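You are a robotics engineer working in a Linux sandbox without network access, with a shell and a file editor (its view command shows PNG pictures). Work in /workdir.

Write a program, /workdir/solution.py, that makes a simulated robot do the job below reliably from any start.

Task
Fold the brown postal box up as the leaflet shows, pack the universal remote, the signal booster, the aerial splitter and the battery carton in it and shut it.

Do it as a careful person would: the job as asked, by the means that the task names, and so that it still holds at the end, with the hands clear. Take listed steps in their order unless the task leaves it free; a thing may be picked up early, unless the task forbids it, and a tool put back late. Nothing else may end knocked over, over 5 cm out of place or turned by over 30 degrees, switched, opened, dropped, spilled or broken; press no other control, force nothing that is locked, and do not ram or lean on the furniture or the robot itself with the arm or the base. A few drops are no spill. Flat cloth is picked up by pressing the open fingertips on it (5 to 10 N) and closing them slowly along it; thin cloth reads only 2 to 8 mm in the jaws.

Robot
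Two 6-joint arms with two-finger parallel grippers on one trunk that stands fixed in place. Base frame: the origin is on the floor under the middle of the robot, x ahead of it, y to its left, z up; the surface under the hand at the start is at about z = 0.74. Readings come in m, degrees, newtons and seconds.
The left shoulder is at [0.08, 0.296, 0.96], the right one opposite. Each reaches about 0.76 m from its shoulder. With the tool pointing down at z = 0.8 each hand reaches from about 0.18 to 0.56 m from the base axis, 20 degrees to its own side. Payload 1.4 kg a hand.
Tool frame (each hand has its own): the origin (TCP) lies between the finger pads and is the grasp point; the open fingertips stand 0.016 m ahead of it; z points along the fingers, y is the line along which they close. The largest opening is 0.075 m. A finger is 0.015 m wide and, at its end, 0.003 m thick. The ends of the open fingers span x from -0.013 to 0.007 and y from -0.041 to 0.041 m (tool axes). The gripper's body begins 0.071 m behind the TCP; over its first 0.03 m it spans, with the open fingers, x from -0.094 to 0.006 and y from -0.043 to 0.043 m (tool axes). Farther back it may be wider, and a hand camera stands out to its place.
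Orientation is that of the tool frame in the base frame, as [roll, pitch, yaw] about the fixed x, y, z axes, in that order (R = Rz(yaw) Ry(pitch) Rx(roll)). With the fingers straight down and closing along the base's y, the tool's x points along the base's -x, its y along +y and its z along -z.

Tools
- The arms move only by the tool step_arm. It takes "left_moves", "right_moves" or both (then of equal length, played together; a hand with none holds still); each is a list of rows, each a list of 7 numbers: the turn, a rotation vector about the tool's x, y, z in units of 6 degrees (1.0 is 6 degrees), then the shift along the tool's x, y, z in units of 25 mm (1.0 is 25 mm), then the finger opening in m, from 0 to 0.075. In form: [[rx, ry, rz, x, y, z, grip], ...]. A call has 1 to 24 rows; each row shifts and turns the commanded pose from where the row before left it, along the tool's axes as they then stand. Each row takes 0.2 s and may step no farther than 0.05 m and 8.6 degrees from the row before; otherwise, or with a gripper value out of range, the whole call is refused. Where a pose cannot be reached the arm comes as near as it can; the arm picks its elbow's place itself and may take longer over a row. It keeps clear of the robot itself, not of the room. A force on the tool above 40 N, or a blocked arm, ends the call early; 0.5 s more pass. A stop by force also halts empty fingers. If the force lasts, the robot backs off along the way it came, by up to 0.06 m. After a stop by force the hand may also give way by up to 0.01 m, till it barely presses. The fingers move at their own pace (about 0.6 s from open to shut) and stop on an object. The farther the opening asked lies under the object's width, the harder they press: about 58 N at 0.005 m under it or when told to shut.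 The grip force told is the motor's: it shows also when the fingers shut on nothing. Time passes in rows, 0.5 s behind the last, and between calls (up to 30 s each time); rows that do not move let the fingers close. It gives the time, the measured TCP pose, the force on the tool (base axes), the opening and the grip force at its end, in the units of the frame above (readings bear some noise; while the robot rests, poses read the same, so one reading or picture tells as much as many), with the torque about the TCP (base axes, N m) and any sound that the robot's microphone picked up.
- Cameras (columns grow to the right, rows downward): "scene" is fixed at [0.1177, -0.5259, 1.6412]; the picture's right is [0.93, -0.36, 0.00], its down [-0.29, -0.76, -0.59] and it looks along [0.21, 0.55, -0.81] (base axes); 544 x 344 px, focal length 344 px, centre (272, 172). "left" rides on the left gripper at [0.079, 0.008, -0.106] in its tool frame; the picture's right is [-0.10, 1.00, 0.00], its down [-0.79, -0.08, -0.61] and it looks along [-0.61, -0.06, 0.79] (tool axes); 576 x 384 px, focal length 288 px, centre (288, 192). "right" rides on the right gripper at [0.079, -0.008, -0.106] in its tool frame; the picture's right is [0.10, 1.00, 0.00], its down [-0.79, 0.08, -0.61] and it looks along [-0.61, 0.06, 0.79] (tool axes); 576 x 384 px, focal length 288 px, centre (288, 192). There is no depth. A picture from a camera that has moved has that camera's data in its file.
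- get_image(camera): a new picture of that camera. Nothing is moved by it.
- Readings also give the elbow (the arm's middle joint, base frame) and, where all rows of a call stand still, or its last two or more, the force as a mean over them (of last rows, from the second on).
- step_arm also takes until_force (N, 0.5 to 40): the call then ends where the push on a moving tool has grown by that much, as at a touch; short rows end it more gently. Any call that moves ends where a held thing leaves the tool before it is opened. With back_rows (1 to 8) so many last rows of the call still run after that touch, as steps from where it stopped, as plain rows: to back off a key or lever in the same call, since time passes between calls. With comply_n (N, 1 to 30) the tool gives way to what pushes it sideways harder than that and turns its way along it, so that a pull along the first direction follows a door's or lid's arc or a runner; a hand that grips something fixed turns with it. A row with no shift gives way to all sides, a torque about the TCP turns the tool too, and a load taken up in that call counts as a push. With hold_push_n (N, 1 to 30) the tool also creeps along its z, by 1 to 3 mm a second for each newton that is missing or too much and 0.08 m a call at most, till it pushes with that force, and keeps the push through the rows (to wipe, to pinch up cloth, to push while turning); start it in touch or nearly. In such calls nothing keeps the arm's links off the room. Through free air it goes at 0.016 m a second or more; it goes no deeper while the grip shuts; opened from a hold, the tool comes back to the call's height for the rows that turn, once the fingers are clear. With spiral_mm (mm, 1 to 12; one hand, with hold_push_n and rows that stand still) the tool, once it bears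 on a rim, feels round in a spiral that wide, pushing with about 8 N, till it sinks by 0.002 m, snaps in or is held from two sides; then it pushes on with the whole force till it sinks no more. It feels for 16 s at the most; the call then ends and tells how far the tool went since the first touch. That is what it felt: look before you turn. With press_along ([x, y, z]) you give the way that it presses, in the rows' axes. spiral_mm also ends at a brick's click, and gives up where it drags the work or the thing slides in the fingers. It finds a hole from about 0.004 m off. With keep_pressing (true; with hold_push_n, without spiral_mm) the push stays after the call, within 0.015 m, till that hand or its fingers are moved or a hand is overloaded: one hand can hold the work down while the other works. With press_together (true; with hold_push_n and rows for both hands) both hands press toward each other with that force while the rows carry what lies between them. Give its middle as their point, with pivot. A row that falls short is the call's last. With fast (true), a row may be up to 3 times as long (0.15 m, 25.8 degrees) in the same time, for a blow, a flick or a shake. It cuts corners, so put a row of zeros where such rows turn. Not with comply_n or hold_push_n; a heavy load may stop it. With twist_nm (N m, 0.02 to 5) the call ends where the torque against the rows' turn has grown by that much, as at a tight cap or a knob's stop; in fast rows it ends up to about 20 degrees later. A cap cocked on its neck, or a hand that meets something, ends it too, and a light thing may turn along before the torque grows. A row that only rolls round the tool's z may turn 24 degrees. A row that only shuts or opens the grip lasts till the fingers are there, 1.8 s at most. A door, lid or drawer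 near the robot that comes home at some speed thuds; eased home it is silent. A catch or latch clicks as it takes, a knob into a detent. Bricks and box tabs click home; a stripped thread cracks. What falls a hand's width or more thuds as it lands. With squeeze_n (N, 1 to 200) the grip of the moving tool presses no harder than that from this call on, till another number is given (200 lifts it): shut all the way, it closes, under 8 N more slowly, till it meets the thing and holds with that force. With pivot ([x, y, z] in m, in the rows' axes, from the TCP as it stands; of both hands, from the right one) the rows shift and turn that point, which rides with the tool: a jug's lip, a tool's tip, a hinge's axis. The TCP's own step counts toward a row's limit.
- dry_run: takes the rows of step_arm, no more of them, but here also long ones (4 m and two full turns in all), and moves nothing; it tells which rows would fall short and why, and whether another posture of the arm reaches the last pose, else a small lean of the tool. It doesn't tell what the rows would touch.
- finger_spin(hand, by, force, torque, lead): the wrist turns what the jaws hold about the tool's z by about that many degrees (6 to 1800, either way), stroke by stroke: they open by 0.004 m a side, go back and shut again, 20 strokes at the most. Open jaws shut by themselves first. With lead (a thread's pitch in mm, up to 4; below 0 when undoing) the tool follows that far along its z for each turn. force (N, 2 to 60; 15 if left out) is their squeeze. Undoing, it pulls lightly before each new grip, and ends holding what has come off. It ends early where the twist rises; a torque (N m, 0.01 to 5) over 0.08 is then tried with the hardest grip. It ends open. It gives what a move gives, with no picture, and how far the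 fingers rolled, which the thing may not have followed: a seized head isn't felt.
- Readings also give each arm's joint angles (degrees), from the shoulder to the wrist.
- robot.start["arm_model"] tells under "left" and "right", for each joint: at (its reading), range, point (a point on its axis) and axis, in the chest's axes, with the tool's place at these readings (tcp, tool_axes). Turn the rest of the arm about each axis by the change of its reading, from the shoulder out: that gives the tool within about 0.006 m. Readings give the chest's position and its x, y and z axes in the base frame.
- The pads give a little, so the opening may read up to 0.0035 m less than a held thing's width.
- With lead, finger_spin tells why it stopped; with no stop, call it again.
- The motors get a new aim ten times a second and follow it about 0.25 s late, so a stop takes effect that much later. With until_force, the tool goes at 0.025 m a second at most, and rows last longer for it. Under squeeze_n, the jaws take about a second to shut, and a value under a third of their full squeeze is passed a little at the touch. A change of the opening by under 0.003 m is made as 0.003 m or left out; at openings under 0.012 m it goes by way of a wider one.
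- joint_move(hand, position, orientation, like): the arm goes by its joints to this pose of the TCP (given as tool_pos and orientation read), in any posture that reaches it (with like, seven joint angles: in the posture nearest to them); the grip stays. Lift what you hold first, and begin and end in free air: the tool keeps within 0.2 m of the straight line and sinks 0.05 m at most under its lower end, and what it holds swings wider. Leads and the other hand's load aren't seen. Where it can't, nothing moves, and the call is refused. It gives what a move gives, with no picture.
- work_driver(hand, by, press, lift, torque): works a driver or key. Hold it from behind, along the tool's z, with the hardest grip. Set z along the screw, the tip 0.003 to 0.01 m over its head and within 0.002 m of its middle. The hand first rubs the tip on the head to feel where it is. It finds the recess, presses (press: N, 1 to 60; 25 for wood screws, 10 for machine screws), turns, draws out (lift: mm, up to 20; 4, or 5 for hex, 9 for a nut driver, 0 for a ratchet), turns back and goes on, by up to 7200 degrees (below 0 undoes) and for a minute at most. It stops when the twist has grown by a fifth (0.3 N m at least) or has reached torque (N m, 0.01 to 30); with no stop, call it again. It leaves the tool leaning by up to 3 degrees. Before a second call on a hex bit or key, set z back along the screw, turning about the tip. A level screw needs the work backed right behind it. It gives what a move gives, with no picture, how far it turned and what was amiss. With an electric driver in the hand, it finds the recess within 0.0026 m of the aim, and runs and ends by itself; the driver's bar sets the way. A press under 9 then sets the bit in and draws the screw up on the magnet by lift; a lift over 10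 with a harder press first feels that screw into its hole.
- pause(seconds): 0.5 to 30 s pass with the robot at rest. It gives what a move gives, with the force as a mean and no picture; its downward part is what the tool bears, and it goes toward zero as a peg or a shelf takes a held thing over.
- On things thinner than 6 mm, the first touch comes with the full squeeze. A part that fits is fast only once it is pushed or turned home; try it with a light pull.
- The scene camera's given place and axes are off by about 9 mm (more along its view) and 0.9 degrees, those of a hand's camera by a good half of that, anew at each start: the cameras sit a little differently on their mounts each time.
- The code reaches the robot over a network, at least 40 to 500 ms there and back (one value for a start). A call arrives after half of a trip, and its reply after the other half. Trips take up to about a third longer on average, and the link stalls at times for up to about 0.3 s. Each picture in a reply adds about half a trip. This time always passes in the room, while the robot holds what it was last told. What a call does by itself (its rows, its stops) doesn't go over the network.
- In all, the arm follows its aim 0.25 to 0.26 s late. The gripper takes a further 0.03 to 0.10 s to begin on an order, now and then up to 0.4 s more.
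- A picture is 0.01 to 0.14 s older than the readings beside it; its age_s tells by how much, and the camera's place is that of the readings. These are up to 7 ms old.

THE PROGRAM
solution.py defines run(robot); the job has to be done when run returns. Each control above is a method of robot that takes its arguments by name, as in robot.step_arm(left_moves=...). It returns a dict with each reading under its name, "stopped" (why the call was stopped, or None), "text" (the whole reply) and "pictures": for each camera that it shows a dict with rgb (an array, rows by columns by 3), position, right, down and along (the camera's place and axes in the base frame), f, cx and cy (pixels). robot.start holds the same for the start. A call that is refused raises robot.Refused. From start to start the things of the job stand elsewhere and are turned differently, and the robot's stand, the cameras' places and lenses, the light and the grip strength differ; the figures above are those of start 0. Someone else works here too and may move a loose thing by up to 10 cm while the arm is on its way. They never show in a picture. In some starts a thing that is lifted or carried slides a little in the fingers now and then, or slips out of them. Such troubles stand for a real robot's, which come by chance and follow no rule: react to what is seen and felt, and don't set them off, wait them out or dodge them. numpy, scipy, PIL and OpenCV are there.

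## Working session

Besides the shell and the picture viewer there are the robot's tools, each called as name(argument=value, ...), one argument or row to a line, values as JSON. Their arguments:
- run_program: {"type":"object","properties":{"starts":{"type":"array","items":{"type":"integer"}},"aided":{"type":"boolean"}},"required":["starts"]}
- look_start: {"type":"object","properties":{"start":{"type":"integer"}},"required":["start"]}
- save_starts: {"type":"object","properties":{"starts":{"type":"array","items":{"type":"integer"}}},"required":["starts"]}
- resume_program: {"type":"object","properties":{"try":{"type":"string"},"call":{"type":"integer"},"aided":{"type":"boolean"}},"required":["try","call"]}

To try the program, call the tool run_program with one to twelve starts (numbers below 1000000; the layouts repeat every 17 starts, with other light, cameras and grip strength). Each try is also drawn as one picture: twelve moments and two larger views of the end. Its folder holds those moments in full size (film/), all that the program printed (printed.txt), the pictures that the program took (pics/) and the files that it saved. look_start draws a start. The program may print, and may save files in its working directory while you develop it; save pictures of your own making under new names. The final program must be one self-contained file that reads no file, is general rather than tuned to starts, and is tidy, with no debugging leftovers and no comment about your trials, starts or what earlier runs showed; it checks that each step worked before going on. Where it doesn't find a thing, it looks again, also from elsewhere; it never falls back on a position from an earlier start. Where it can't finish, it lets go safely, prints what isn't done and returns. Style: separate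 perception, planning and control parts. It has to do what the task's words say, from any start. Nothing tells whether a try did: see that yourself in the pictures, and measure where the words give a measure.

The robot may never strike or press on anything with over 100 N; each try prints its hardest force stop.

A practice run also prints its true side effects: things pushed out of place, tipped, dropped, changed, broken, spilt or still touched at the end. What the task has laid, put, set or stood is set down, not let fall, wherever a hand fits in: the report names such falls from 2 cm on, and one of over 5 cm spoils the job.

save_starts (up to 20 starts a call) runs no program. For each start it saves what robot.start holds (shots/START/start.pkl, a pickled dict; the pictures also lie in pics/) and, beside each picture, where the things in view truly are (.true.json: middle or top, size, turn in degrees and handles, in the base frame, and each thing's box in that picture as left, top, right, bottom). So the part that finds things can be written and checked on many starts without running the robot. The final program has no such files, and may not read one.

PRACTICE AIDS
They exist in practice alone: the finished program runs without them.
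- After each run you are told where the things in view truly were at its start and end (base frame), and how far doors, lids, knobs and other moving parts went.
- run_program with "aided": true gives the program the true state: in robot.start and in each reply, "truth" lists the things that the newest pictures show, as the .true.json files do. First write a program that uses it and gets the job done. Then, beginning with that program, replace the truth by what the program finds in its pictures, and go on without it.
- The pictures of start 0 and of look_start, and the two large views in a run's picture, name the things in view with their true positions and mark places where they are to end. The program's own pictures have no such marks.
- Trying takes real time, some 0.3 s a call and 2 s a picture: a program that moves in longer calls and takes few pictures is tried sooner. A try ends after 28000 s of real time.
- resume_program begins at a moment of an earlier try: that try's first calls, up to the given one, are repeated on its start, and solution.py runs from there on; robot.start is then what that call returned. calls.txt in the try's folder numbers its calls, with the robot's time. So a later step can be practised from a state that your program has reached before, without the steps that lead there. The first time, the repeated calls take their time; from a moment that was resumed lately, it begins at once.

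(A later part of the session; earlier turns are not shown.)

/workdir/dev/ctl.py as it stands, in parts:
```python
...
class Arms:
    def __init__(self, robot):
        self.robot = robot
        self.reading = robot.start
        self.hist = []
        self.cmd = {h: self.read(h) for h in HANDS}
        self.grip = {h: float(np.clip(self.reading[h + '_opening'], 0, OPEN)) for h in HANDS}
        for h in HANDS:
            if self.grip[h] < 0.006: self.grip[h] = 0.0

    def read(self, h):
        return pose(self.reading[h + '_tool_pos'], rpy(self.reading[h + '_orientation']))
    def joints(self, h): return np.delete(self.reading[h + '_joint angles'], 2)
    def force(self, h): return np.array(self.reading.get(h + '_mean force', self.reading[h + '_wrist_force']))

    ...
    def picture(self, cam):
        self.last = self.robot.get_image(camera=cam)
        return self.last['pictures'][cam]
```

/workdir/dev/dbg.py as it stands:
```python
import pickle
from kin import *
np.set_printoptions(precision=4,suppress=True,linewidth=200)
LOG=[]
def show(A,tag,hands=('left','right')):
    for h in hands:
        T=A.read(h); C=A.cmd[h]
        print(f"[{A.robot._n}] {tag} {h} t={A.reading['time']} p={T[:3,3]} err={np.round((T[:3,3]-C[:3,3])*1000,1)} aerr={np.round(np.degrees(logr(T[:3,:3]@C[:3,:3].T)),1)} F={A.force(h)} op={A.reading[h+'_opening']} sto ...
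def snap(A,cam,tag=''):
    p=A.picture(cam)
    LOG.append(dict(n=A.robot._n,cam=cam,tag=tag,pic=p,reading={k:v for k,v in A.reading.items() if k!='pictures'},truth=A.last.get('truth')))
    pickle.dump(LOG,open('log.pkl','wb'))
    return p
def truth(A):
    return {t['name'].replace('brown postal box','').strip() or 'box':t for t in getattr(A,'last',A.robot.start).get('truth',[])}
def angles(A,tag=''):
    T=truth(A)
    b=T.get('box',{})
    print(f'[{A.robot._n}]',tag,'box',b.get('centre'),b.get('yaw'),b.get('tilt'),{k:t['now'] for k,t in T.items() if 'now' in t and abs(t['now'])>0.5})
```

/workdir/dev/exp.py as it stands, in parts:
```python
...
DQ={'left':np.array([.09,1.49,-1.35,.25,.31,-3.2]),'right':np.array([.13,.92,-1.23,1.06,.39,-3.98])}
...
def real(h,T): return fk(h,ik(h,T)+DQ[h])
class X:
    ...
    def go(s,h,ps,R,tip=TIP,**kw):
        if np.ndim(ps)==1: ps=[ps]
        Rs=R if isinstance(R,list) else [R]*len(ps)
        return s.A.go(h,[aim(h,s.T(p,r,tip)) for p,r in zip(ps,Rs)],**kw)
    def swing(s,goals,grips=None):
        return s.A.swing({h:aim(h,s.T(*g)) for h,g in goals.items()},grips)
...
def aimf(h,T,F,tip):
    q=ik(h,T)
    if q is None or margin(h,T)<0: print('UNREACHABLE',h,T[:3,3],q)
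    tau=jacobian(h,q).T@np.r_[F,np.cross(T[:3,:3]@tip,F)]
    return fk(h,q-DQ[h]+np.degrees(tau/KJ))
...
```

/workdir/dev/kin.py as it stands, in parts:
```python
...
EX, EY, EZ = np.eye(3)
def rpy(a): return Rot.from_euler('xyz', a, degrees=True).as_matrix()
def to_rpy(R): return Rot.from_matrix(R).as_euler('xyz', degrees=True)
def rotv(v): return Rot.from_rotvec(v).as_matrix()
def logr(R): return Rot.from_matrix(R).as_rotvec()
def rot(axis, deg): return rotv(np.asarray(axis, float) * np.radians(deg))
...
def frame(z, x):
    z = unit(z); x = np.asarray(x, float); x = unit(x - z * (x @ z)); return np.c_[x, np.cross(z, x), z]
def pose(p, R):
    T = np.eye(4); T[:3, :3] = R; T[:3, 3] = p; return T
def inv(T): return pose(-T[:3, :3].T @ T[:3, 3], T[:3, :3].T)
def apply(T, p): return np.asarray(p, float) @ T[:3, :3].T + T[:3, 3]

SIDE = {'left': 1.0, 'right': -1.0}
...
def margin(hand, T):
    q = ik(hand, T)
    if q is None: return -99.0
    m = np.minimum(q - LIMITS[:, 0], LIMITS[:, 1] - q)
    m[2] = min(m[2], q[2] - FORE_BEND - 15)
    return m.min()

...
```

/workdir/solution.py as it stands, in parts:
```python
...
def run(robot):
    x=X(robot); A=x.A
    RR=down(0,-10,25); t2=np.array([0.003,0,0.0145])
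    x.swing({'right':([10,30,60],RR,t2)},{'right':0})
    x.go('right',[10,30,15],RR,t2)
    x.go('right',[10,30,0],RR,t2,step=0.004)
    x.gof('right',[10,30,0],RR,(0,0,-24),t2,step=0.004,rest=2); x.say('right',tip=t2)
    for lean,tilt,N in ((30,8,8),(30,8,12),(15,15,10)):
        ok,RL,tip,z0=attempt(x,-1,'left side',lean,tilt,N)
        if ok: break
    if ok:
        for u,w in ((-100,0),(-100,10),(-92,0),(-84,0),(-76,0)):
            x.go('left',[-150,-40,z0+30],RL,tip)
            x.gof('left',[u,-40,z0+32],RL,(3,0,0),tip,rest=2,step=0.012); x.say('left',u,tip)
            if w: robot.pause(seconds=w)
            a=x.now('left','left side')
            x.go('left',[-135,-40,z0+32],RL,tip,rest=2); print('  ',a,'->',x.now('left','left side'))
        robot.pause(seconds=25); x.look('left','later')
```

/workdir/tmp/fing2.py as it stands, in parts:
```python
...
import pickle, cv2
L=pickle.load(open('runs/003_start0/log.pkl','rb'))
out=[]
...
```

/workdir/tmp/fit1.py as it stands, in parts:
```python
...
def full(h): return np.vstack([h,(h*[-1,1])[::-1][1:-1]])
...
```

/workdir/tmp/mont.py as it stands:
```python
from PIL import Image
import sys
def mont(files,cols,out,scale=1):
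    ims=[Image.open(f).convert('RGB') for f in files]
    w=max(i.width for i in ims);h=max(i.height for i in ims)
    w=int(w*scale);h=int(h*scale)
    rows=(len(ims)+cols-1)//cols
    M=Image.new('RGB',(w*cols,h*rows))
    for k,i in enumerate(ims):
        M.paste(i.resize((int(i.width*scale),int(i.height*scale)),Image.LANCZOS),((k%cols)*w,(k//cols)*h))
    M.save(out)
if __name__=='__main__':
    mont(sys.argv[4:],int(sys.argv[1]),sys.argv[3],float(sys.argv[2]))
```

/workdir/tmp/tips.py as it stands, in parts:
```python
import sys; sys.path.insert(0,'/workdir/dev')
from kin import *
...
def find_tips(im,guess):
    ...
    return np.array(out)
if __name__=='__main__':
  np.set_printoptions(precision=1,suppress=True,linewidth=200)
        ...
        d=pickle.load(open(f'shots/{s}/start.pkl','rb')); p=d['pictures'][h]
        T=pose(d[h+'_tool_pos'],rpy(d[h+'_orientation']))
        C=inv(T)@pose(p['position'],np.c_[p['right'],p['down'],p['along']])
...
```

View /workdir/tmp/a.png

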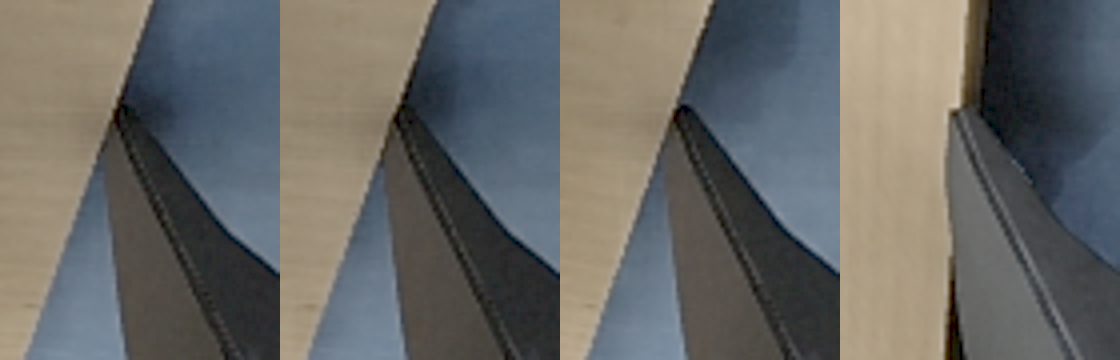

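```bash
cd /workdir; cat > dev/boxmodel.py <<'EOF'
from kin import *

MM = 0.001
CARD = 3.0          # thickness of the card, mm


def _both(half):
    """A panel's outline from the half of it that has x > 0."""
    return list(half) + [(-x, y) for x, y in reversed(half)]


def _panels():
    """name: (parent, point on the crease, crease axis, outline), in mm on the flat blank, whose y points to the lid."""
    panels = {
        'base': (None, (0, 0), EX, _both([(103, -81.7), (103, 81.6)])),
        'front': ('base', (0, -81.7), -EX, _both([(103, -130.7), (103, -81.7)])),
        'rim': ('front', (0, -130.7), -EX, _both([(99, -137.5), (99, -130.7)])),
        'inner': ('rim', (0, -137.5), -EX, _both([(39, -185.3), (41, -188.3), (71, -188.3), (73, -185.3),
                                                  (96.1, -185.3), (98.9, -137.5)])),
        'back': ('base', (0, 81.6), EX, _both([(103, 81.6), (103, 130.6)])),
        'lid': ('back', (0, 130.6), EX, _both([(96.8, 130.6), (96.8, 283.5)])),
        'flap': ('lid', (0, 283.5), EX, _both([(92.7, 283.5), (80.8, 325)])),
    }
    for s, tag in ((1, '+'), (-1, '-')):
        def flip(points):
            return [(s * x, y) for x, y in points][::s]
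        panels['side' + tag] = ('base', (s * 101.5, 0), -s * EY,
                                flip([(101.5, -78.3), (150.8, -78.3), (150.8, 78.3), (101.5, 78.3)]))
        panels['front ear' + tag] = ('side' + tag, (0, -78.3), -EX,
                                     flip([(104, -139), (138.6, -139), (148.8, -118.7), (148.8, -78.3), (104, -78.3)]))
        panels['back ear' + tag] = ('side' + tag, (0, 78.3), EX,
                                    flip([(104, 78.3), (149, 78.3), (149, 114.6), (138.9, 134.8), (104, 134.7)]))
        panels['wing' + tag] = ('lid', (s * 96.8, 0), -s * EY,
                                flip([(96.8, 136), (112.6, 142.6), (125.5, 157.7), (138.4, 181.7), (138.4, 261.5),
                                      (96.8, 278.2)]))
    return {n: (p, np.array([*c, CARD / 2]) * MM, a, np.array(o, float) * MM) for n, (p, c, a, o) in panels.items()}


PANELS = _panels()
NAMES = list(PANELS)
FLAT = {name: 0.0 for name in NAMES}


def panel_poses(folds):
    """Where each panel's flat coordinates lie in the box frame, for the given fold angles."""
    poses = {}
    for name, (parent, point, axis, _) in PANELS.items():
        R = rot(axis, folds[name])
        poses[name] = poses[parent] @ pose(point - R @ point, R) if parent else np.eye(4)
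    return poses


def within(outline, p):
    """Which of the points p lie in the polygon."""
    a, b = outline, np.roll(outline, -1, 0)
    x, y = p[..., 0, None], p[..., 1, None]
    crosses = (a[:, 1] > y) != (b[:, 1] > y)
    at = a[:, 0] + (y - a[:, 1]) * (b[:, 0] - a[:, 0]) / np.where(a[:, 1] == b[:, 1], 1, b[:, 1] - a[:, 1])
    return (crosses & (x < at)).sum(-1) % 2 == 1
EOF
cat > dev/see.py <<'EOF'
from boxmodel import *
import cv2
from scipy.ndimage import map_coordinates


def camera_pose(picture):
    U, _, V = np.linalg.svd(np.c_[picture['right'], picture['down'], picture['along']])
    return pose(picture['position'], U @ V)


def project(picture, camera, points):
    d = apply(inv(camera), points)
    return d[..., :2] / np.maximum(d[..., 2:], 1e-3) * picture['f'] + [picture['cx'] - 0.5, picture['cy'] - 0.5]


def rays(picture, camera, pixels):
    d = (np.asarray(pixels, float) - [picture['cx'] - 0.5, picture['cy'] - 0.5]) / picture['f']
    return np.concatenate([d, np.ones(d.shape[:-1] + (1,))], -1) @ camera[:3, :3].T


def _outline_samples():
    rows = []
    for k, (_, _, _, outline) in enumerate(PANELS.values()):
        for a, b in zip(outline, np.roll(outline, -1, 0)):
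            length = np.linalg.norm(b - a)
            t = (b - a) / length
            for s in np.linspace(0.003, length - 0.003, int(length / 0.004)) if length > 0.012 else []:
                rows.append([k, *(a + s * t), t[1], -t[0]])
    rows = np.array(rows)
    return rows[:, 0].astype(int), rows[:, 1:3], rows[:, 3:]


EDGE_PANEL, EDGE_POINT, EDGE_NORMAL = _outline_samples()


def card_depth(poses, origin, directions):
    """How far along each direction the first card is met (inf where there is none)."""
    depth = np.full(len(directions), np.inf)
    for name, T in poses.items():
        o, d = apply(inv(T), origin), directions @ T[:3, :3]
        for z in (0, CARD * MM):
            t = (z - o[2]) / np.where(np.abs(d[:, 2]) < 1e-9, 1e-9, d[:, 2])
            hit = (t > 0) & within(PANELS[name][3], o[:2] + t[:, None] * d[:, :2])
            depth = np.where(hit, np.minimum(depth, t), depth)
    return depth


def placed(folds, panel, points):
    T = np.array(list(panel_poses(folds).values()))[panel]
    return np.einsum('nij,nj->ni', T[:, :3, :3], points) + T[:, :3, 3]


def silhouette(picture, camera, folds):
    """Points of the card's outline against its surroundings: panel, flat place, pixel and outward normal."""
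    poses = panel_poses(folds)
    T = np.array(list(poses.values()))[EDGE_PANEL]
    eye = np.einsum('nji,nj->ni', T[:, :3, :3], camera[:3, 3] - T[:, :3, 3])
    faces_eye = ((eye[:, :2] - EDGE_POINT) * EDGE_NORMAL).sum(1) > 0
    flat = np.c_[EDGE_POINT, np.where(faces_eye == (eye[:, 2] > 0), 0, CARD * MM)]
    zero = np.zeros(len(flat))
    at = lambda shift: project(picture, camera, placed(folds, EDGE_PANEL, flat + shift))
    u = at(0)
    t = at(1e-4 * np.c_[-EDGE_NORMAL[:, 1], EDGE_NORMAL[:, 0], zero]) - u
    n = np.c_[t[:, 1], -t[:, 0]] / np.maximum(np.linalg.norm(t, axis=1), 1e-9)[:, None]
    n *= np.sign((n * (at(1e-4 * np.c_[EDGE_NORMAL, zero]) - u)).sum(1))[:, None]
    height, width = picture['rgb'].shape[:2]
    keep = (apply(inv(camera), placed(folds, EDGE_PANEL, flat))[:, 2] > 0.04) & (u > 3).all(1) & (u < [width - 4, height - 4]).all(1)
    keep = np.nonzero(keep)[0]
    for out in (1.5, 5):
        keep = keep[np.isinf(card_depth(poses, camera[:3, 3], rays(picture, camera, u[keep] + out * n[keep])))]
    return EDGE_PANEL[keep], flat[keep], u[keep], n[keep]


def find_edges(picture, u, n, reach):
    """Along each normal, the step from card brown to table blue: its offset in pixels, and whether there is one."""
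    s = np.arange(-reach - 3, reach + 3.01, 0.5)
    Q = u[:, None] + n[:, None] * s[None, :, None]
    rgb = picture['rgb'].astype(np.float32)
    warm = map_coordinates(rgb[..., 0] - rgb[..., 2], [Q[..., 1], Q[..., 0]], order=1)
    hue = warm / (map_coordinates(rgb.sum(2), [Q[..., 1], Q[..., 0]], order=1) + 40)
    step = (warm[:, 4:-8] - warm[:, 8:-4]) * ((hue[:, :-12] > 0.07) & (hue[:, 12:] < -0.04))
    i, best = np.arange(len(u)), step.argmax(1)
    found = (step[i, best] > 10) & (best > 0) & (best < step.shape[1] - 1)
    k = np.clip(best, 1, step.shape[1] - 2)
    bend = np.minimum(step[i, k - 1] - 2 * step[i, k] + step[i, k + 1], -1e-3)
    return s[6:-6][k] + 0.5 * np.clip(0.5 * (step[i, k - 1] - step[i, k + 1]) / bend, -1, 1), found


def solve(residuals, x, count, scale, rounds=3):
    """Gauss-Newton; the first count residuals are down-weighted where they are outliers."""
    for _ in range(rounds):
        r = residuals(x)
        J = np.stack([(residuals(x + 1e-3 * e) - r) / 1e-3 for e in np.eye(len(x))], 1)
        w = np.ones(len(r))
        w[:count] = 1 / (1 + (r[:count] / scale) ** 2)
        H = J.T @ (J * w[:, None])
        x = x - np.linalg.solve(H, J.T @ (w * r))
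    return x, np.linalg.inv(H)


def fit_view(picture, camera, folds, loose={}, shift=0.008, turn=2.0, reaches=(24, 14, 8, 4, 3)):
    """Refines a camera's pose in the box frame and the loose fold angles (name: spread)."""
    def state(x):
        bent = dict(folds)
        for (name, spread), v in zip(loose.items(), x[6:]):
            bent[name] += spread * v
        return camera @ pose(x[:3] * shift, rotv(np.radians(x[3:6] * turn))), bent
    x = np.zeros(6 + len(loose))
    for reach in reaches:
        panel, flat, u, n = silhouette(picture, *state(x))
        offset, found = find_edges(picture, u, n, reach)
        panel, flat, n, seen = panel[found], flat[found], n[found], (u + n * offset[:, None])[found]

        def residuals(x):
            C, bent = state(x)
            return np.r_[((project(picture, C, placed(bent, panel, flat)) - seen) * n).sum(1) / 1.5, x]
        x, cov = solve(residuals, x, len(n), reach / 5)
    miss = np.abs(residuals(x)[:len(n)]) * 1.5
    C, bent = state(x)
    return dict(camera=C, folds=bent, x=x, cov=cov, good=int((miss < 1).sum()), n=len(found), rms=np.sqrt(np.mean(np.minimum(miss, 1) ** 2)) if len(miss) else 1,
                obs=(panel, flat, n, seen))
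EOF
cat > tmp/flex.py <<'EOF'
import sys; sys.path.insert(0,'/workdir/dev'); sys.path.insert(0,'/workdir/tmp')
from see import *
from exp import DQ,real
import pickle,time
from tips import find_tips
from scipy.optimize import least_squares
np.set_printoptions(precision=1,suppress=True,linewidth=200)
TN={'left side':'side-','right side':'side+','front wall':'front','wall top':'rim','inner wall':'inner','back wall':'back','lid':'lid','lid flap':'flap','left front ear':'front ear-','right front ear':'front ear+','left back ear':'back ear-','right back ear':'back ear+','left lid wing':'wing-','right lid wing':'wing+'}
def tstate(tr,B=None,folds=None):
    folds=dict(folds or FLAT)
    for t in tr:
        n=t['name'].replace('brown postal box','').strip()
        if n=='': B=pose([*t['centre'][:2],0.74],rot(EZ,t['yaw']))
        if n in TN: folds[TN[n]]=t['now']
    return B,folds
def readT(e,h): return pose(e['reading'][h+'_tool_pos'],rpy(e['reading'][h+'_orientation']))
def mount(h):
    L=[e for e in pickle.load(open('runs/003_start0/log.pkl','rb'))[:18] if e['cam']==h]
    p=L[0]['pic']; M0=inv(readT(L[0],h))@camera_pose(p); P=np.array([(0.007,-0.0385,0.0135),(0.007,0.0385,0.0135)])
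    t=find_tips(np.max([e['pic']['rgb'] for e in L],0),project(p,M0,P))[:,:2]
    f=lambda y:np.r_[(project(p,M0@pose(y[:3]/1000,rotv(np.radians(y[3:]))),P)-t).ravel()/0.3,y/[5,5,8,.5,.5,.5]]
    y=least_squares(f,np.zeros(6)).x
    return M0@pose(y[:3]/1000,rotv(np.radians(y[3:])))
if __name__=='__main__':
  M={h:mount(h) for h in SIDE}
  for run,tip in (('008',(0,.039,.0135)),('009',(0.007,-.0375,.0135)),('010',(0.007,-.0375,.0135))):
    B=None;folds=None
    for e in pickle.load(open(f'runs/{run}_start0/log.pkl','rb'))[:8]:
        h=e['cam']; B,folds=tstate(e['truth'],B,folds); T=inv(B)@real(h,readT(e,h))
        t0=time.time(); r=fit_view(e['pic'],T@M[h],folds); V=r['camera']@inv(M[h])
        if run!='008': tip=min([(0.007,s*.0375,.0135) for s in (1,-1)],key=lambda p:apply(T,p)[0])
        print(run,e['n'],'model',apply(T,tip)*1000,'seen',apply(V,tip)*1000,'rot',np.degrees(logr(V[:3,:3]@T[:3,:3].T)),'F',B[:3,:3].T@e['reading'][h+'_wrist_force'],r['good'],r['n'],round(r['rms'],2),round(folds['side-'],1),round(time.time()-t0,2))
EOF
python3 tmp/flex.py
```

```text
008 11 model [   5.3 -186.5   -0.9] seen [   4.  -189.9    2.4] rot [-0.4  1.2  0.3] F [  0.8 -15.3   7.4] 157 220 0.2 0.0 0.1
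008 13 model [   3.2 -187.    -0.1] seen [   2.6 -189.9    2.5] rot [-0.4  1.2  0.2] F [ -1.3 -15.5  -1.1] 158 220 0.24 0.0 0.09
008 15 model [   2.7 -186.4    3.9] seen [   3.2 -189.6    7.3] rot [-0.4  1.1  0.3] F [ -1.7 -12.7  -1.7] 147 218 0.22 0.0 0.1
008 17 model [   2.6 -186.5    7.2] seen [   2.7 -188.7   10.3] rot [-0.4  1.1  0.3] F [ -0.9 -11.2  -2.3] 136 216 0.2 0.0 0.1
008 19 model [   2.6 -185.5   12.5] seen [   2.2 -188.3   15.3] rot [-0.4  1.2  0.2] F [ -0.8 -13.8  -1. ] 134 213 0.25 0.0 0.1
008 21 model [   2.6 -184.5   17.8] seen [   4.  -187.    21.7] rot [-0.5  1.1  0.5] F [ -1.4 -13.   -1.2] 134 211 0.28 0.0 0.1
008 23 model [   2.3 -182.9   22.7] seen [   2.8 -184.4   26.3] rot [-0.4  1.1  0.3] F [ -1.6 -10.9  -0.3] 134 208 0.26 0.0 0.1
008 25 model [   2.3 -180.4   29.9] seen [   3.2 -181.8   33.2] rot [-0.4  1.2  0.3] F [ -1.3 -12.2  -0.1] 133 205 0.27 0.0 0.1
009 15 model [-147.2  -40.4   -4.5] seen [-150.9  -44.3    2.4] rot [-0.2  1.5  0.6] F [-8.6 -0.3  5.5] 159 230 0.24 0.0 0.09
009 17 model [-147.6  -40.8   -2.4] seen [-150.5  -44.     3.4] rot [-0.2  1.4  0.5] F [-9.3 -0.2 -3.3] 158 227 0.24 1.2 0.1
009 19 model [-147.1  -41.2    4. ] seen [-150.2  -43.9    9.4] rot [-0.2  1.3  0.4] F [-7.  -0.8 -3.7] 161 225 0.2 8.0 0.11
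009 21 model [-115.7  -45.1   10.9] seen [-116.6  -48.3   15.2] rot [-0.4  0.7  0.1] F [-4.3  1.2 -1.4] 156 248 0.25 0.0 0.1
009 23 model [-115.3  -44.3   22.1] seen [-115.6  -46.9   25.7] rot [-0.3  0.6  0. ] F [-3.9  0.3 -2.3] 153 250 0.27 0.0 0.1
009 25 model [-107.8  -42.7   32. ] seen [-107.2  -46.1   35.4] rot [-0.3  0.5  0. ] F [-4.5  0.1 -1. ] 144 251 0.22 0.0 0.09
009 27 model [-100.9  -42.    33.4] seen [-100.8  -45.4   35.6] rot [-0.2  0.4 -0. ] F [-3.4  1.4 -1.4] 138 252 0.24 0.0 0.09
009 29 model [-85.1 -41.8  35.2] seen [-84.3 -44.2  38.9] rot [-0.4  0.6 -0. ] F [-4.4  1.8 -1.3] 107 253 0.21 0.0 0.09
010 14 model [-103.5  -43.8   34.9] seen [-103.   -47.8   38.1] rot [-0.3  0.5  0.3] F [-4.3  1.3 -1.4] 142 252 0.2 0.2 0.09
010 16 model [-161.5  -38.    46.1] seen [-159.4  -39.    51.6] rot [-0.3  0.5  0.1] F [-0.7 -0.1  0.6] 150 232 0.27 0.2 0.09
010 26 model [-100.9  -40.    34.2] seen [-100.4  -44.3   37.2] rot [-0.1  0.6  0.8] F [-3.9  1.6 -0.8] 127 255 0.22 0.0 0.1
010 28 model [-171.   -29.1   45.8] seen [-167.8  -31.7   50.8] rot [-0.2  0.5  0.7] F [ 4.6 -1.5  0.3] 140 231 0.29 0.0 0.09
010 38 model [-111.2  -44.7   24.2] seen [-112.2  -47.9   27.7] rot [-0.2  0.8  0.9] F [-4.2  1.2 -0.8] 67 270 0.38 0.0 0.1
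010 40 model [-168.2  -35.    17.4] seen [-169.2  -35.8   23. ] rot [-0.1  0.8  0.6] F [ 5.6 -2.2  0.4] 132 246 0.35 0.0 0.11
```

```bash
cd /workdir; cat > tmp/t.py <<'EOF'
from flex import *
B0=pose([0.321,0.082,0.74],rot(EZ,-177))
for e in pickle.load(open(f'runs/010_start0/log.pkl','rb')):
    B,f=tstate(e['truth']); D=inv(B0)@B; print(e['n'],apply(D,[-.1508,-.04,0])*1000,to_rpy(D[:3,:3])[2])
EOF
PYTHONPATH=tmp python3 tmp/t.py; python3 tmp/mont.py 3 0.7 tmp/a.png runs/010_start0/film/{01,03,05,06,07,09}_*.png
```

```text
Traceback (most recent call last):
  File "/workdir/tmp/t.py", line 1, in <module>
    from flex import *
  File "/workdir/tmp/flex.py", line 2, in <module>
    from see import *
  File "/workdir/dev/see.py", line 2, in <module>
    import cv2
ModuleNotFoundError: No module named 'cv2'
```

```bash
cd /workdir; python3 tmp/t.py; echo $PYTHONPATH
```

```text
14 [-150.9  -42.     0. ] 0.0
16 [-150.9  -42.     0. ] 0.0
26 [-140.6  -50.3    0. ] 3.000000000000018
28 [-140.6  -50.3    0. ] 3.000000000000018
38 [-140.6  -50.3    0. ] 3.000000000000018
40 [-140.6  -50.3    0. ] 3.000000000000018
```

```bash
cd /workdir; cat >> dev/exp.py <<'EOF'
sys_path=__import__('sys').path; sys_path.insert(0,'/workdir/tmp')
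import os
from see import *
def _mounts():
    if not os.path.exists('/workdir/tmp/M0.pkl'):
        d=os.getcwd(); os.chdir('/workdir'); import flex; pickle.dump({h:flex.mount(h) for h in SIDE},open('/workdir/tmp/M0.pkl','wb')); os.chdir(d)
    return pickle.load(open('/workdir/tmp/M0.pkl','rb'))
TN={'left side':'side-','right side':'side+','front wall':'front','wall top':'rim','inner wall':'inner','back wall':'back','lid':'lid','lid flap':'flap','left front ear':'front ear-','right front ear':'front ear+','left back ear':'back ear-','right back ear':'back ear+','left lid wing':'wing-','right lid wing':'wing+'}
class Y(X):
    """per-hand visual correction"""
    def __init__(s,robot):
        X.__init__(s,robot); s.M=_mounts(); s.C={h:np.eye(4) for h in SIDE}; s.folds=dict(FLAT); s.tb=None
    def pic(s,h,tag=''):
        p=snap(s.A,h,tag)
        for k,t in truth(s.A).items():
            if k in TN: s.folds[TN[k]]=t['now']
            if k=='box': s.tb=(t['centre'][:2],t['yaw'],t['tilt'])
        return p
    def seen(s,h,tag='',fix=False):
        p=s.pic(h,tag); T=inv(s.B)@real(h,s.A.read(h))
        r=fit_view(p,s.C[h]@T@s.M[h],s.folds); V=r['camera']@inv(s.M[h])
        if fix: s.C[h]=V@inv(T)
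        s.good=r['good']
        return V
    def pose(s,h): return s.C[h]@inv(s.B)@real(h,s.A.read(h))
    def cmd(s,h,p,R,tip,F=(0,0,0)):
        return aimf(h,s.B@inv(s.C[h])@pose(np.array(p,float)/1000-R@tip,R),s.B[:3,:3]@np.array(F,float),np.array(tip))
    def F(s,h): return (s.B[:3,:3].T@s.A.force(h)).round(1)
    def bent(s): return {k:v for k,v in s.folds.items() if abs(v)>0.5}
    def rows(s,h,Ts,grips,**opts):
        A=s.A; rows=[]; P=A.cmd[h]
        for T,g in zip(Ts,grips):
            D=inv(P)@T; rows.append([*map(float,np.degrees(logr(D[:3,:3]))/6),*map(float,D[:3,3]/0.025),float(g)]); P=T
        A.reading=A.robot.step_arm(**{h+'_moves':rows},**opts); A.cmd[h]=P; A.grip[h]=float(grips[-1])
        if A.reading['stopped']: print('STOP',A.reading['stopped']); A.cmd[h]=A.read(h)
EOF
python3 -c "
import sys; sys.path.insert(0,'dev')
import exp; print(exp._mounts()['left'].round(3))
from exp import *
B=pose([0.321,0.082,0.74],rot(EZ,-177))
for h,name,e,n in (('left','far',(-150,0),(1,0,0)),('left','near',(150,0),(-1,0,0)),('right','far',(-150,0),(1,0,0)),('right','near',(150,0),(-1,0,0)),('right','flap',(0,325),(0,-1,0)),('right','wingfar',(-138,220),(1,0,0)),('right','wingnear',(138,220),(-1,0,0)),('left','front',(0,-185),(0,1,0))):
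  n=np.array(n,float)
  for s in (1,-1):
    ax=np.cross(EZ,n)*s; out=[]
    for phi in (-35,-20,0,20,35,50):
        R=rot(np.cross(EZ,n),phi)@frame(-EZ,ax); p=np.r_[e,0]/1000+n*0.07
        tip=np.array([0,0.035*np.sign(R[:,1]@n),0.016])
        out.append(round(margin(h,B@pose(p-R@tip,R))))
    print(h,name,ax,out, (rot(np.cross(EZ,n),20)@-EZ)@n)
"
```

```text
[[-0.1 -0.8 -0.6  0.1]
 [ 1.  -0.1 -0.1  0. ]
 [ 0.  -0.6  0.8 -0.1]
 [ 0.   0.   0.   1. ]]
left far [0. 1. 0.] [-99, 5, 1, -2, -3, -2] -0.34202014332566866
left far [-0. -1. -0.] [-99, 4, 40, 67, 59, 48] -0.34202014332566866
left near [ 0. -1.  0.] [40, 41, 49, 44, 28, 9] -0.34202014332566866
left near [-0.  1. -0.] [-49, -39, -26, -14, -4, 5] -0.34202014332566866
right far [0. 1. 0.] [-99, -99, -99, 19, 42, 47] -0.34202014332566866
right far [-0. -1. -0.] [-99, -99, -11, -15, -15, -13] -0.34202014332566866
right near [ 0. -1.  0.] [-48, -43, -35, -25, -16, -5] -0.34202014332566866
right near [-0.  1. -0.] [54, 55, 42, 23, 1, -99] -0.34202014332566866
right flap [ 1.  0. -0.] [53, 53, 57, 46, 33, 16] -0.34202014332566866
right flap [-1. -0.  0.] [-56, -58, -44, -29, -18, -5] -0.34202014332566866
right wingfar [0. 1. 0.] [-99, 12, 45, 57, 46, 34] -0.34202014332566866
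right wingfar [-0. -1. -0.] [-17, 16, 13, 11, 11, 12] -0.34202014332566866
right wingnear [ 0. -1.  0.] [-19, -12, -2, 6, 12, 10] -0.34202014332566866
right wingnear [-0.  1. -0.] [19, 25, 38, 44, 26, 7] -0.34202014332566866
left front [-1.  0.  0.] [-56, -56, -40, -25, -13, -1] -0.34202014332566866
left front [ 1. -0. -0.] [46, 45, 49, 49, 35, 18] -0.34202014332566866
```

```bash
cd /workdir; cat > solution.py <<'EOF'
import sys; sys.path.insert(0,'/workdir/dev')
from exp import *
def pinch(x,h,name,e,n,tx,N=12,P=20,phi0=-3.5,top=36):
    A=x.A; n=np.array(n,float); e=np.array([*e,0.]); ax=np.cross(EZ,n)
    R0=frame(-EZ,tx); s=np.sign(R0[:,1]@n)
    R=lambda phi: rot(ax,phi)@R0
    tin=lambda w: np.array([0,s*(w/2+1.5)/1000,0.016]); tout=lambda w: np.array([0,-s*w/2000,0.016])
    def rep(tag,fix=False):
        V=x.seen(h,tag,fix); w=A.reading[h+'_opening']*1000
        o,i=apply(V,tout(w))*1000,apply(V,tin(w))*1000
        print(f'[{A.robot._n}]',name,tag,'out(%.1f z%.1f) in(%.1f z%.1f) w%.1f g%.0f'%((o-e)@n,o[2],(i-e)@n,i[2],w,A.reading[h+'_grasp_force']),'F',x.F(h),x.good,x.bent(),x.tb)
    pin=e+n*72.5
    A.swing({h:x.cmd(h,pin+[0,0,70],R(phi0),tin(75))},{h:0.075})
    A.go(h,x.cmd(h,pin+[0,0,14],R(phi0),tin(75)),rest=3); rep('hover',True)
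    A.go(h,x.cmd(h,pin+[0,0,10],R(phi0),tin(75)),rest=3); rep('hover',True)
    A.go(h,x.cmd(h,pin+[0,0,3],R(phi0),tin(75)),step=0.003)
    A.go(h,x.cmd(h,pin+[0,0,3],R(phi0),tin(75),(0,0,-P)),step=0.004,rest=2); rep('down')
    seq=[(-3,72,72),(-2.3,69,70),(-1.6,66,70),(-.9,63,69),(0,60,68),(1,57,68),(2.5,54,68),(5,50,68),(5,50,68)]
    x.rows(h,[x.cmd(h,pin+[0,0,3],R(p),tin(w),(0,0,-P)) for p,g,w in seq],[g/1000 for p,g,w in seq],squeeze_n=N); rep('5deg')
    if A.reading[h+'_opening']>0.053:
        ps=np.arange(10,top+1,5.2); w=A.reading[h+'_opening']*1000
        x.rows(h,[x.cmd(h,pin+[0,0,3],R(p),tin(w-p*p/170),(0,0,-P)) for p in ps],[0.04]*len(ps)); rep('rolled')
    w=A.reading[h+'_opening']*1000
    A.go(h,A.cmd[h],0.075,rest=2)
    A.go(h,x.cmd(h,pin+[0,0,70],R(10),tin(75)),rest=2); rep('off')
def run(robot):
    x=Y(robot)
    pinch(x,'left','far',(-150.8,0),(1,0,0),(0,-1,0))
    pinch(x,'left','near',(150.8,0),(-1,0,0),(0,-1,0),N=10,P=25)
    x.A.swing({'left':x.cmd('left',[0,-200,200],frame(-EZ,(0,-1,0)),np.zeros(3))})
    pinch(x,'right','wingfar',(-138.4,222),(1,0,0),(0,1,0))
    pinch(x,'right','flap',(0,325),(0,-1,0),(1,0,0),N=14,P=25)
EOF
```

```text
(no output)
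```

run_program(
  starts=[0],
  aided=true,
)

```text
start 0: the program ran to its end; ended at 72 s after 59 calls; force stops 0; side effects: none; picture: runs/011_start0/film.png
truly, at the start (base frame, m): brown postal box middle [0.321, 0.082, 0.741], turned -177.0 degrees; universal remote middle [0.435, 0.46, 0.749], turned -163.0 degrees; brown postal box inside top [0.321, 0.081, 0.743], turned -177.0 degrees; signal booster middle [0.614, -0.173, 0.751], turned -76.0 degrees; aerial splitter middle [0.363, -0.322, 0.748], turned 140.0 degrees; battery carton middle [0.243, 0.437, 0.748], turned -157.0 degrees; brown postal box inner wall middle [0.312, 0.244, 0.741], turned to -0.0 degrees (shut 90.0, open 0.0); brown postal box wall top middle [0.314, 0.216, 0.741], turned to -0.0 degrees (shut 90.0, open 0.0); brown postal box lid flap middle [0.337, -0.221, 0.741], turned to 0.0 degrees (shut 90.0, open 0.0); brown postal box front wall middle [0.315, 0.188, 0.741], turned to -0.0 degrees (shut 90.0, open 0.0); brown postal box left front ear middle [0.441, 0.196, 0.741], turned to -0.0 degrees (shut 90.0, open 0.0); brown postal box right front ear middle [0.189, 0.183, 0.741], turned to -0.0 degrees (shut 90.0, open 0.0); brown postal box left side middle [0.447, 0.089, 0.741], turned to 0.0 degrees (shut 90.0, open 0.0); brown postal box right side middle [0.195, 0.075, 0.741], turned to 0.0 degrees (shut 90.0, open 0.0); brown postal box right lid wing middle [0.217, -0.134, 0.741], turned to 0.0 degrees (shut 90.0, open 0.0); brown postal box lid middle [0.332, -0.125, 0.741], turned to 0.0 degrees (shut 90.0, open 0.0)
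truly, at the end (base frame, m): brown postal box middle [0.319, 0.083, 0.742], turned -177.0 degrees; universal remote middle [0.435, 0.46, 0.749], turned -163.0 degrees; brown postal box inside top [0.319, 0.081, 0.743], turned -177.0 degrees; signal booster middle [0.614, -0.173, 0.751], turned -76.0 degrees; aerial splitter middle [0.363, -0.322, 0.748], turned 140.0 degrees; battery carton middle [0.243, 0.437, 0.748], turned -157.0 degrees; brown postal box lid flap middle [0.337, -0.22, 0.746], turned to 14.2 degrees (shut 90.0, open 0.0); brown postal box lid middle [0.332, -0.124, 0.741], turned to 0.0 degrees (shut 90.0, open 0.0); brown postal box right lid wing middle [0.216, -0.134, 0.742], turned to 0.1 degrees (shut 90.0, open 0.0); brown postal box left lid wing middle [0.447, -0.12, 0.745], turned to 10.0 degrees (shut 90.0, open 0.0); brown postal box back wall middle [0.326, -0.023, 0.742], turned to -0.0 degrees (shut 90.0, open 0.0); brown postal box right back ear middle [0.2, -0.03, 0.742], turned to 0.0 degrees (shut 90.0, open 0.0); brown postal box left back ear middle [0.451, -0.015, 0.746], turned to 0.0 degrees (shut 90.0, open 0.0); brown postal box inner wall middle [0.31, 0.244, 0.742], turned to 0.0 degrees (shut 90.0, open 0.0); brown postal box wall top middle [0.311, 0.217, 0.742], turned to 0.0 degrees (shut 90.0, open 0.0); brown postal box front wall middle [0.313, 0.189, 0.742], turned to -0.0 degrees (shut 90.0, open 0.0)
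truly, parts that move: brown postal box inner wall turns from 90 (shut) to 0 (open) degrees: -0 at the start, -0 to -0 on the way, 0 at the end; brown postal box wall top turns from 90 (shut) to 0 (open) degrees: -0 at the start, -0 to -0 on the way, 0 at the end; brown postal box lid flap turns from 90 (shut) to 0 (open) degrees: 0 at the start, 0 to 14.2 on the way, 14.2 at the end; brown postal box front wall turns from 90 (shut) to 0 (open) degrees: -0 at the start, -0 to -0 on the way, -0 at the end; brown postal box left front ear turns from 90 (shut) to 0 (open) degrees: -0 at the start, -0 to -0 on the way, 0 at the end; brown postal box right front ear turns from 90 (shut) to 0 (open) degrees: -0 at the start, -0 to -0 on the way, 0 at the end; brown postal box left side turns from 90 (shut) to 0 (open) degrees: 0 at the start, 0 to 11.5 on the way, 11.5 at the end; brown postal box right side turns from 90 (shut) to 0 (open) degrees: 0 at the start, 0 to 0 on the way, 0 at the end
], -177.0, 0)
[13] far rolled out(26.8 z32.7) in(68.7 z2.9) w50.0 g0 F [-2.   0.7 15.8] 47 {'side-': 11.5} ([0.322, 0.082], -177.0, 0)
[16] far off out(-6.0 z84.9) in(69.0 z70.7) w74.8 g0 F [ 2.7 -2.1  1. ] 145 {'side-': 11.5} ([0.319, 0.081], -177.0, 0)
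[19] near hover out(21.6 z65.1) in(97.6 z71.0) w74.8 g0 F [ 0.8 -1.3 -0.5] 111 {'side-': 11.5} ([0.319, 0.081], -177.0, 0)
[21] near hover out(21.9 z65.4) in(98.0 z71.4) w74.8 g0 F [ 0.4 -1.9 -0.3] 112 {'side-': 11.5} ([0.319, 0.081], -177.0, 0)
[24] near down out(21.9 z65.4) in(98.0 z71.4) w74.8 g0 F [ 0.9 -2.5 -0.9] 111 {'side-': 11.5} ([0.319, 0.081], -177.0, 0)
[26] near 5deg out(49.4 z75.5) in(100.4 z75.0) w49.6 g0 F [ 2.7 -2.2 -0.5] 96 {'side-': 11.5} ([0.319, 0.081], -177.0, 0)
[29] near off out(32.3 z154.4) in(108.4 z149.5) w74.8 g0 F [ 0.2  0.2 -1.1] 168 {'side-': 11.5} ([0.319, 0.081], -177.0, 0)
[33] wingfar hover out(-4.0 z14.0) in(72.6 z18.8) w75.2 g0 F [ 0.1 -0.1  1.1] 58 {'side-': 11.5} ([0.319, 0.081], -177.0, 0)
[35] wingfar hover out(-2.7 z7.6) in(73.8 z12.5) w75.2 g0 F [ 0.5 -0.1  1.7] 54 {'side-': 11.5} ([0.319, 0.081], -177.0, 0)
[38] wingfar down out(-1.8 z2.4) in(74.0 z6.4) w74.4 g0 F [ 6.4 -1.8 27.3] 54 {'side-': 11.5} ([0.319, 0.081], -177.0, 0)
[40] wingfar 5deg out(2.3 z13.1) in(73.2 z7.0) w69.6 g8 F [-2.7 -0.7 25.6] 52 {'side-': 11.5, 'wing-': 13.7} ([0.319, 0.081], -177.0, 0)
[42] wingfar rolled out(31.4 z33.4) in(73.2 z4.7) w49.2 g0 F [ 6.3 -2.  23.9] 62 {'side-': 11.5, 'wing-': 10.0} ([0.319, 0.081], -177.0, 0)
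[45] wingfar off out(-4.0 z79.8) in(71.4 z65.8) w75.2 g0 F [2.2 1.6 0.8] 141 {'side-': 11.5, 'wing-': 10.0} ([0.318, 0.082], -177.0, 0)
[48] flap hover out(-5.8 z5.0) in(70.6 z11.1) w75.2 g0 F [0.4 0.3 1.5] 80 {'side-': 11.5, 'wing-': 10.0} ([0.318, 0.082], -177.0, 0)
[50] flap hover out(-2.9 z3.6) in(73.6 z9.3) w75.2 g0 F [3.  1.  1.1] 80 {'side-': 11.5, 'wing-': 10.0} ([0.318, 0.082], -177.0, 0)
[53] flap down out(-2.9 z-0.5) in(72.9 z2.8) w74.4 g0 F [ 0.8 -7.2 28.7] 78 {'side-': 11.5, 'wing-': 10.0} ([0.318, 0.082], -177.0, 0)
[55] flap 5deg out(1.4 z9.8) in(73.0 z3.5) w70.4 g16 F [-0.7  3.3 27.2] 74 {'flap': 13.4, 'side-': 11.5, 'wing-': 10.0} ([0.319, 0.081], -177.0, 0)
[57] flap rolled out(37.0 z28.5) in(73.1 z3.6) w42.4 g0 F [-0.3 -1.3 19.4] 46 {'flap': 14.2, 'side-': 11.5, 'wing-': 10.0} ([0.319, 0.08], -177.0, 0)
[60] flap off out(-2.6 z80.8) in(72.8 z66.9) w75.2 g0 F [-2.5 -0.8 -0.5] 78 {'flap': 14.2, 'side-': 11.5, 'wing-': 10.0} ([0.319, 0.083], -177.0, 0)
```

```bash
cd /workdir; head -5 runs/011_start0/printed.txt | cut -c1-150
python3 - <<'EOF'
s=open('solution.py').read()
a=s.index("    if A.reading[h+'_opening']>0.053"); b=s.index("    w=A.reading[h+'_opening']*1000\n    A.go(h,A.cmd[h],0.075")
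s=s[:a]+'''    for p in np.arange(10,top+1,5):
        w=A.reading[h+'_opening']*1000
        x.rows(h,[x.cmd(h,pin+[0,0,3],R(q),tin(w-p/25),(0,0,-P)) for q in (p-2.5,p,p)],[g]*3,squeeze_n=N); rep('roll%d'%p)
        if A.reading[h+'_opening']*1000<w-12: break
'''+s[b:]
s=s.replace("top=36):","top=45,g=0.03):")
s=s[:s.index("def run")]+'''def run(robot):
    x=Y(robot)
    pinch(x,'left','far',(-150.8,0),(1,0,0),(0,-1,0))
    x.A.swing({'left':x.cmd('left',[0,-200,200],frame(-EZ,(0,-1,0)),np.zeros(3))})
    pinch(x,'right','wingfar',(-138.4,222),(1,0,0),(0,1,0),N=16,P=25,g=0)
'''
s=s.replace(",x.good,x.bent(),x.tb)",",x.bent())")
open('solution.py','w').write(s)
EOF
```

```text
[4] far hover out(-3.6 z18.6) in(73.0 z21.9) w75.2 g0 F [ 0.4 -0.1  1.3] 112 {} ([0.321, 0.082], -177.0, 0)
[6] far hover out(-3.2 z6.5) in(73.4 z10.9) w75.2 g0 F [ 2.9 -1.9  1.1] 107 {} ([0.321, 0.082], -177.0, 0)
[9] far down out(-4.1 z-0.2) in(71.8 z3.7) w74.4 g0 F [ 3.8  1.2 21.2] 97 {} ([0.321, 0.082], -177.0, 0)
[11] far 5deg out(1.2 z10.3) in(70.3 z3.8) w68.0 g8 F [-1.9  2.4 23.6] 62 {'side-': 10.3} ([0.321, 0.082], -177.0, 0)
[13] far rolled out(26.8 z32.7) in(68.7 z2.9) w50.0 g0 F [-2.   0.7 15.8] 47 {'side-': 11.5} ([0.322, 0.082], -177.0, 0)
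```

run_program(
  starts=[0],
  aided=true,
)

```text
start 0: the program ran to its end; ended at 47 s after 37 calls; force stops 0; side effects: none; picture: runs/012_start0/film.png
truly, at the start (base frame, m): brown postal box middle [0.321, 0.082, 0.741], turned -177.0 degrees; universal remote middle [0.435, 0.46, 0.749], turned -163.0 degrees; brown postal box inside top [0.321, 0.081, 0.743], turned -177.0 degrees; signal booster middle [0.614, -0.173, 0.751], turned -76.0 degrees; aerial splitter middle [0.363, -0.322, 0.748], turned 140.0 degrees; battery carton middle [0.243, 0.437, 0.748], turned -157.0 degrees; brown postal box inner wall middle [0.312, 0.244, 0.741], turned to -0.0 degrees (shut 90.0, open 0.0); brown postal box wall top middle [0.314, 0.216, 0.741], turned to -0.0 degrees (shut 90.0, open 0.0); brown postal box lid flap middle [0.337, -0.221, 0.741], turned to 0.0 degrees (shut 90.0, open 0.0); brown postal box front wall middle [0.315, 0.188, 0.741], turned to -0.0 degrees (shut 90.0, open 0.0); brown postal box left front ear middle [0.441, 0.196, 0.741], turned to -0.0 degrees (shut 90.0, open 0.0); brown postal box right front ear middle [0.189, 0.183, 0.741], turned to -0.0 degrees (shut 90.0, open 0.0); brown postal box left side middle [0.447, 0.089, 0.741], turned to 0.0 degrees (shut 90.0, open 0.0); brown postal box right side middle [0.195, 0.075, 0.741], turned to 0.0 degrees (shut 90.0, open 0.0); brown postal box right lid wing middle [0.217, -0.134, 0.741], turned to 0.0 degrees (shut 90.0, open 0.0); brown postal box lid middle [0.332, -0.125, 0.741], turned to 0.0 degrees (shut 90.0, open 0.0)
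truly, at the end (base frame, m): brown postal box middle [0.312, 0.086, 0.742], turned -179.0 degrees; universal remote middle [0.435, 0.46, 0.749], turned -163.0 degrees; brown postal box inside top [0.312, 0.084, 0.743], turned -179.0 degrees; signal booster middle [0.614, -0.173, 0.751], turned -76.0 degrees; aerial splitter middle [0.363, -0.322, 0.748], turned 140.0 degrees; battery carton middle [0.243, 0.437, 0.748], turned -157.0 degrees; brown postal box left lid wing middle [0.429, -0.123, 0.748], turned to 21.4 degrees (shut 90.0, open 0.0); brown postal box left back ear middle [0.439, -0.018, 0.742], turned to 0.0 degrees (shut 90.0, open 0.0); brown postal box lid middle [0.314, -0.121, 0.741], turned to 0.0 degrees (shut 90.0, open 0.0); brown postal box lid flap middle [0.315, -0.218, 0.742], turned to 0.1 degrees (shut 90.0, open 0.0); brown postal box back wall middle [0.313, -0.02, 0.742], turned to -0.0 degrees (shut 90.0, open 0.0); brown postal box inner wall middle [0.31, 0.247, 0.742], turned to -0.0 degrees (shut 90.0, open 0.0); brown postal box wall top middle [0.31, 0.22, 0.742], turned to -0.0 degrees (shut 90.0, open 0.0); brown postal box front wall middle [0.311, 0.192, 0.742], turned to 0.0 degrees (shut 90.0, open 0.0); brown postal box left side middle [0.438, 0.087, 0.742], turned to 1.4 degrees (shut 90.0, open 0.0); brown postal box left front ear middle [0.436, 0.195, 0.742], turned to 0.0 degrees (shut 90.0, open 0.0)
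truly, parts that move: brown postal box inner wall turns from 90 (shut) to 0 (open) degrees: -0 at the start, -0 to -0 on the way, -0 at the end; brown postal box wall top turns from 90 (shut) to 0 (open) degrees: -0 at the start, -0 to -0 on the way, -0 at the end; brown postal box lid flap turns from 90 (shut) to 0 (open) degrees: 0 at the start, 0 to 0.1 on the way, 0.1 at the end; brown postal box front wall turns from 90 (shut) to 0 (open) degrees: -0 at the start, -0 to -0 on the way, 0 at the end; brown postal box left front ear turns from 90 (shut) to 0 (open) degrees: -0 at the start, -0 to -0 on the way, 0 at the end; brown postal box right front ear turns from 90 (shut) to 0 (open) degrees: -0 at the start, -0 to -0 on the way, 0 at the end; brown postal box left side turns from 90 (shut) to 0 (open) degrees: 0 at the start, 0 to 9.9 on the way, 1.4 at the end; brown postal box right side turns from 90 (shut) to 0 (open) degrees: 0 at the start, 0 to 0 on the way, 0 at the end
[4] far hover out(-3.6 z17.7) in(73.0 z21.2) w75.2 g0 F [ 0.5 -0.1  1.2] {}
[6] far hover out(-2.8 z7.6) in(73.8 z12.0) w75.2 g0 F [ 3.1 -2.   1.3] {}
[9] far down out(-2.8 z0.3) in(73.0 z4.7) w74.4 g0 F [ 3.9  1.4 22.6] {}
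[11] far 5deg out(1.2 z9.8) in(69.6 z3.8) w67.2 g9 F [-2.1  2.5 23. ] {'side-': 9.9}
[13] far roll10 out(21.8 z10.0) in(66.4 z2.8) w43.6 g0 F [ 2.6  0.7 20.1] {'side-': 1.4}
[16] far off out(-0.3 z77.0) in(75.4 z64.6) w75.2 g0 F [-0.3  0.4 -1.9] {'side-': 1.4}
[20] wingfar hover out(-4.0 z15.3) in(72.6 z20.0) w75.2 g0 F [ 0.3 -0.   1.4] {'side-': 1.4}
[22] wingfar hover out(-3.2 z8.2) in(73.4 z12.9) w75.2 g0 F [0.8 0.1 1.9] {'side-': 1.4}
[25] wingfar down out(-2.8 z1.5) in(72.9 z5.7) w74.4 g0 F [ 6.8 -1.7 29.5] {'side-': 1.4}
[27] wingfar 5deg out(2.4 z12.9) in(73.6 z6.5) w70.0 g12 F [-1.8 -2.1 29.8] {'side-': 1.4, 'wing-': 14.3}
[29] wingfar roll10 out(4.6 z19.2) in(74.2 z6.9) w69.2 g14 F [-0.9 -1.3 29.8] {'side-': 1.4, 'wing-': 23.0}
[31] wingfar roll15 out(7.4 z24.6) in(74.0 z6.3) w67.6 g15 F [-0.3 -0.4 28.8] {'side-': 1.4, 'wing-': 32.2}
[33] wingfar roll20 out(10.8 z29.7) in(73.9 z6.8) w65.6 g10 F [ 0.7 -0.6 28.5] {'side-': 1.4, 'wing-': 40.5}
[35] wingfar roll25 out(10.8 z30.4) in(56.1 z6.9) w49.6 g6 F [-5.2 -1.1 13.2] {'side-': 1.4, 'wing-': 39.3}
[38] wingfar off out(-19.9 z78.7) in(54.7 z65.2) w74.4 g0 F [ 0.6 -0.2 -1.4] {'side-': 1.4, 'wing-': 21.4}
```

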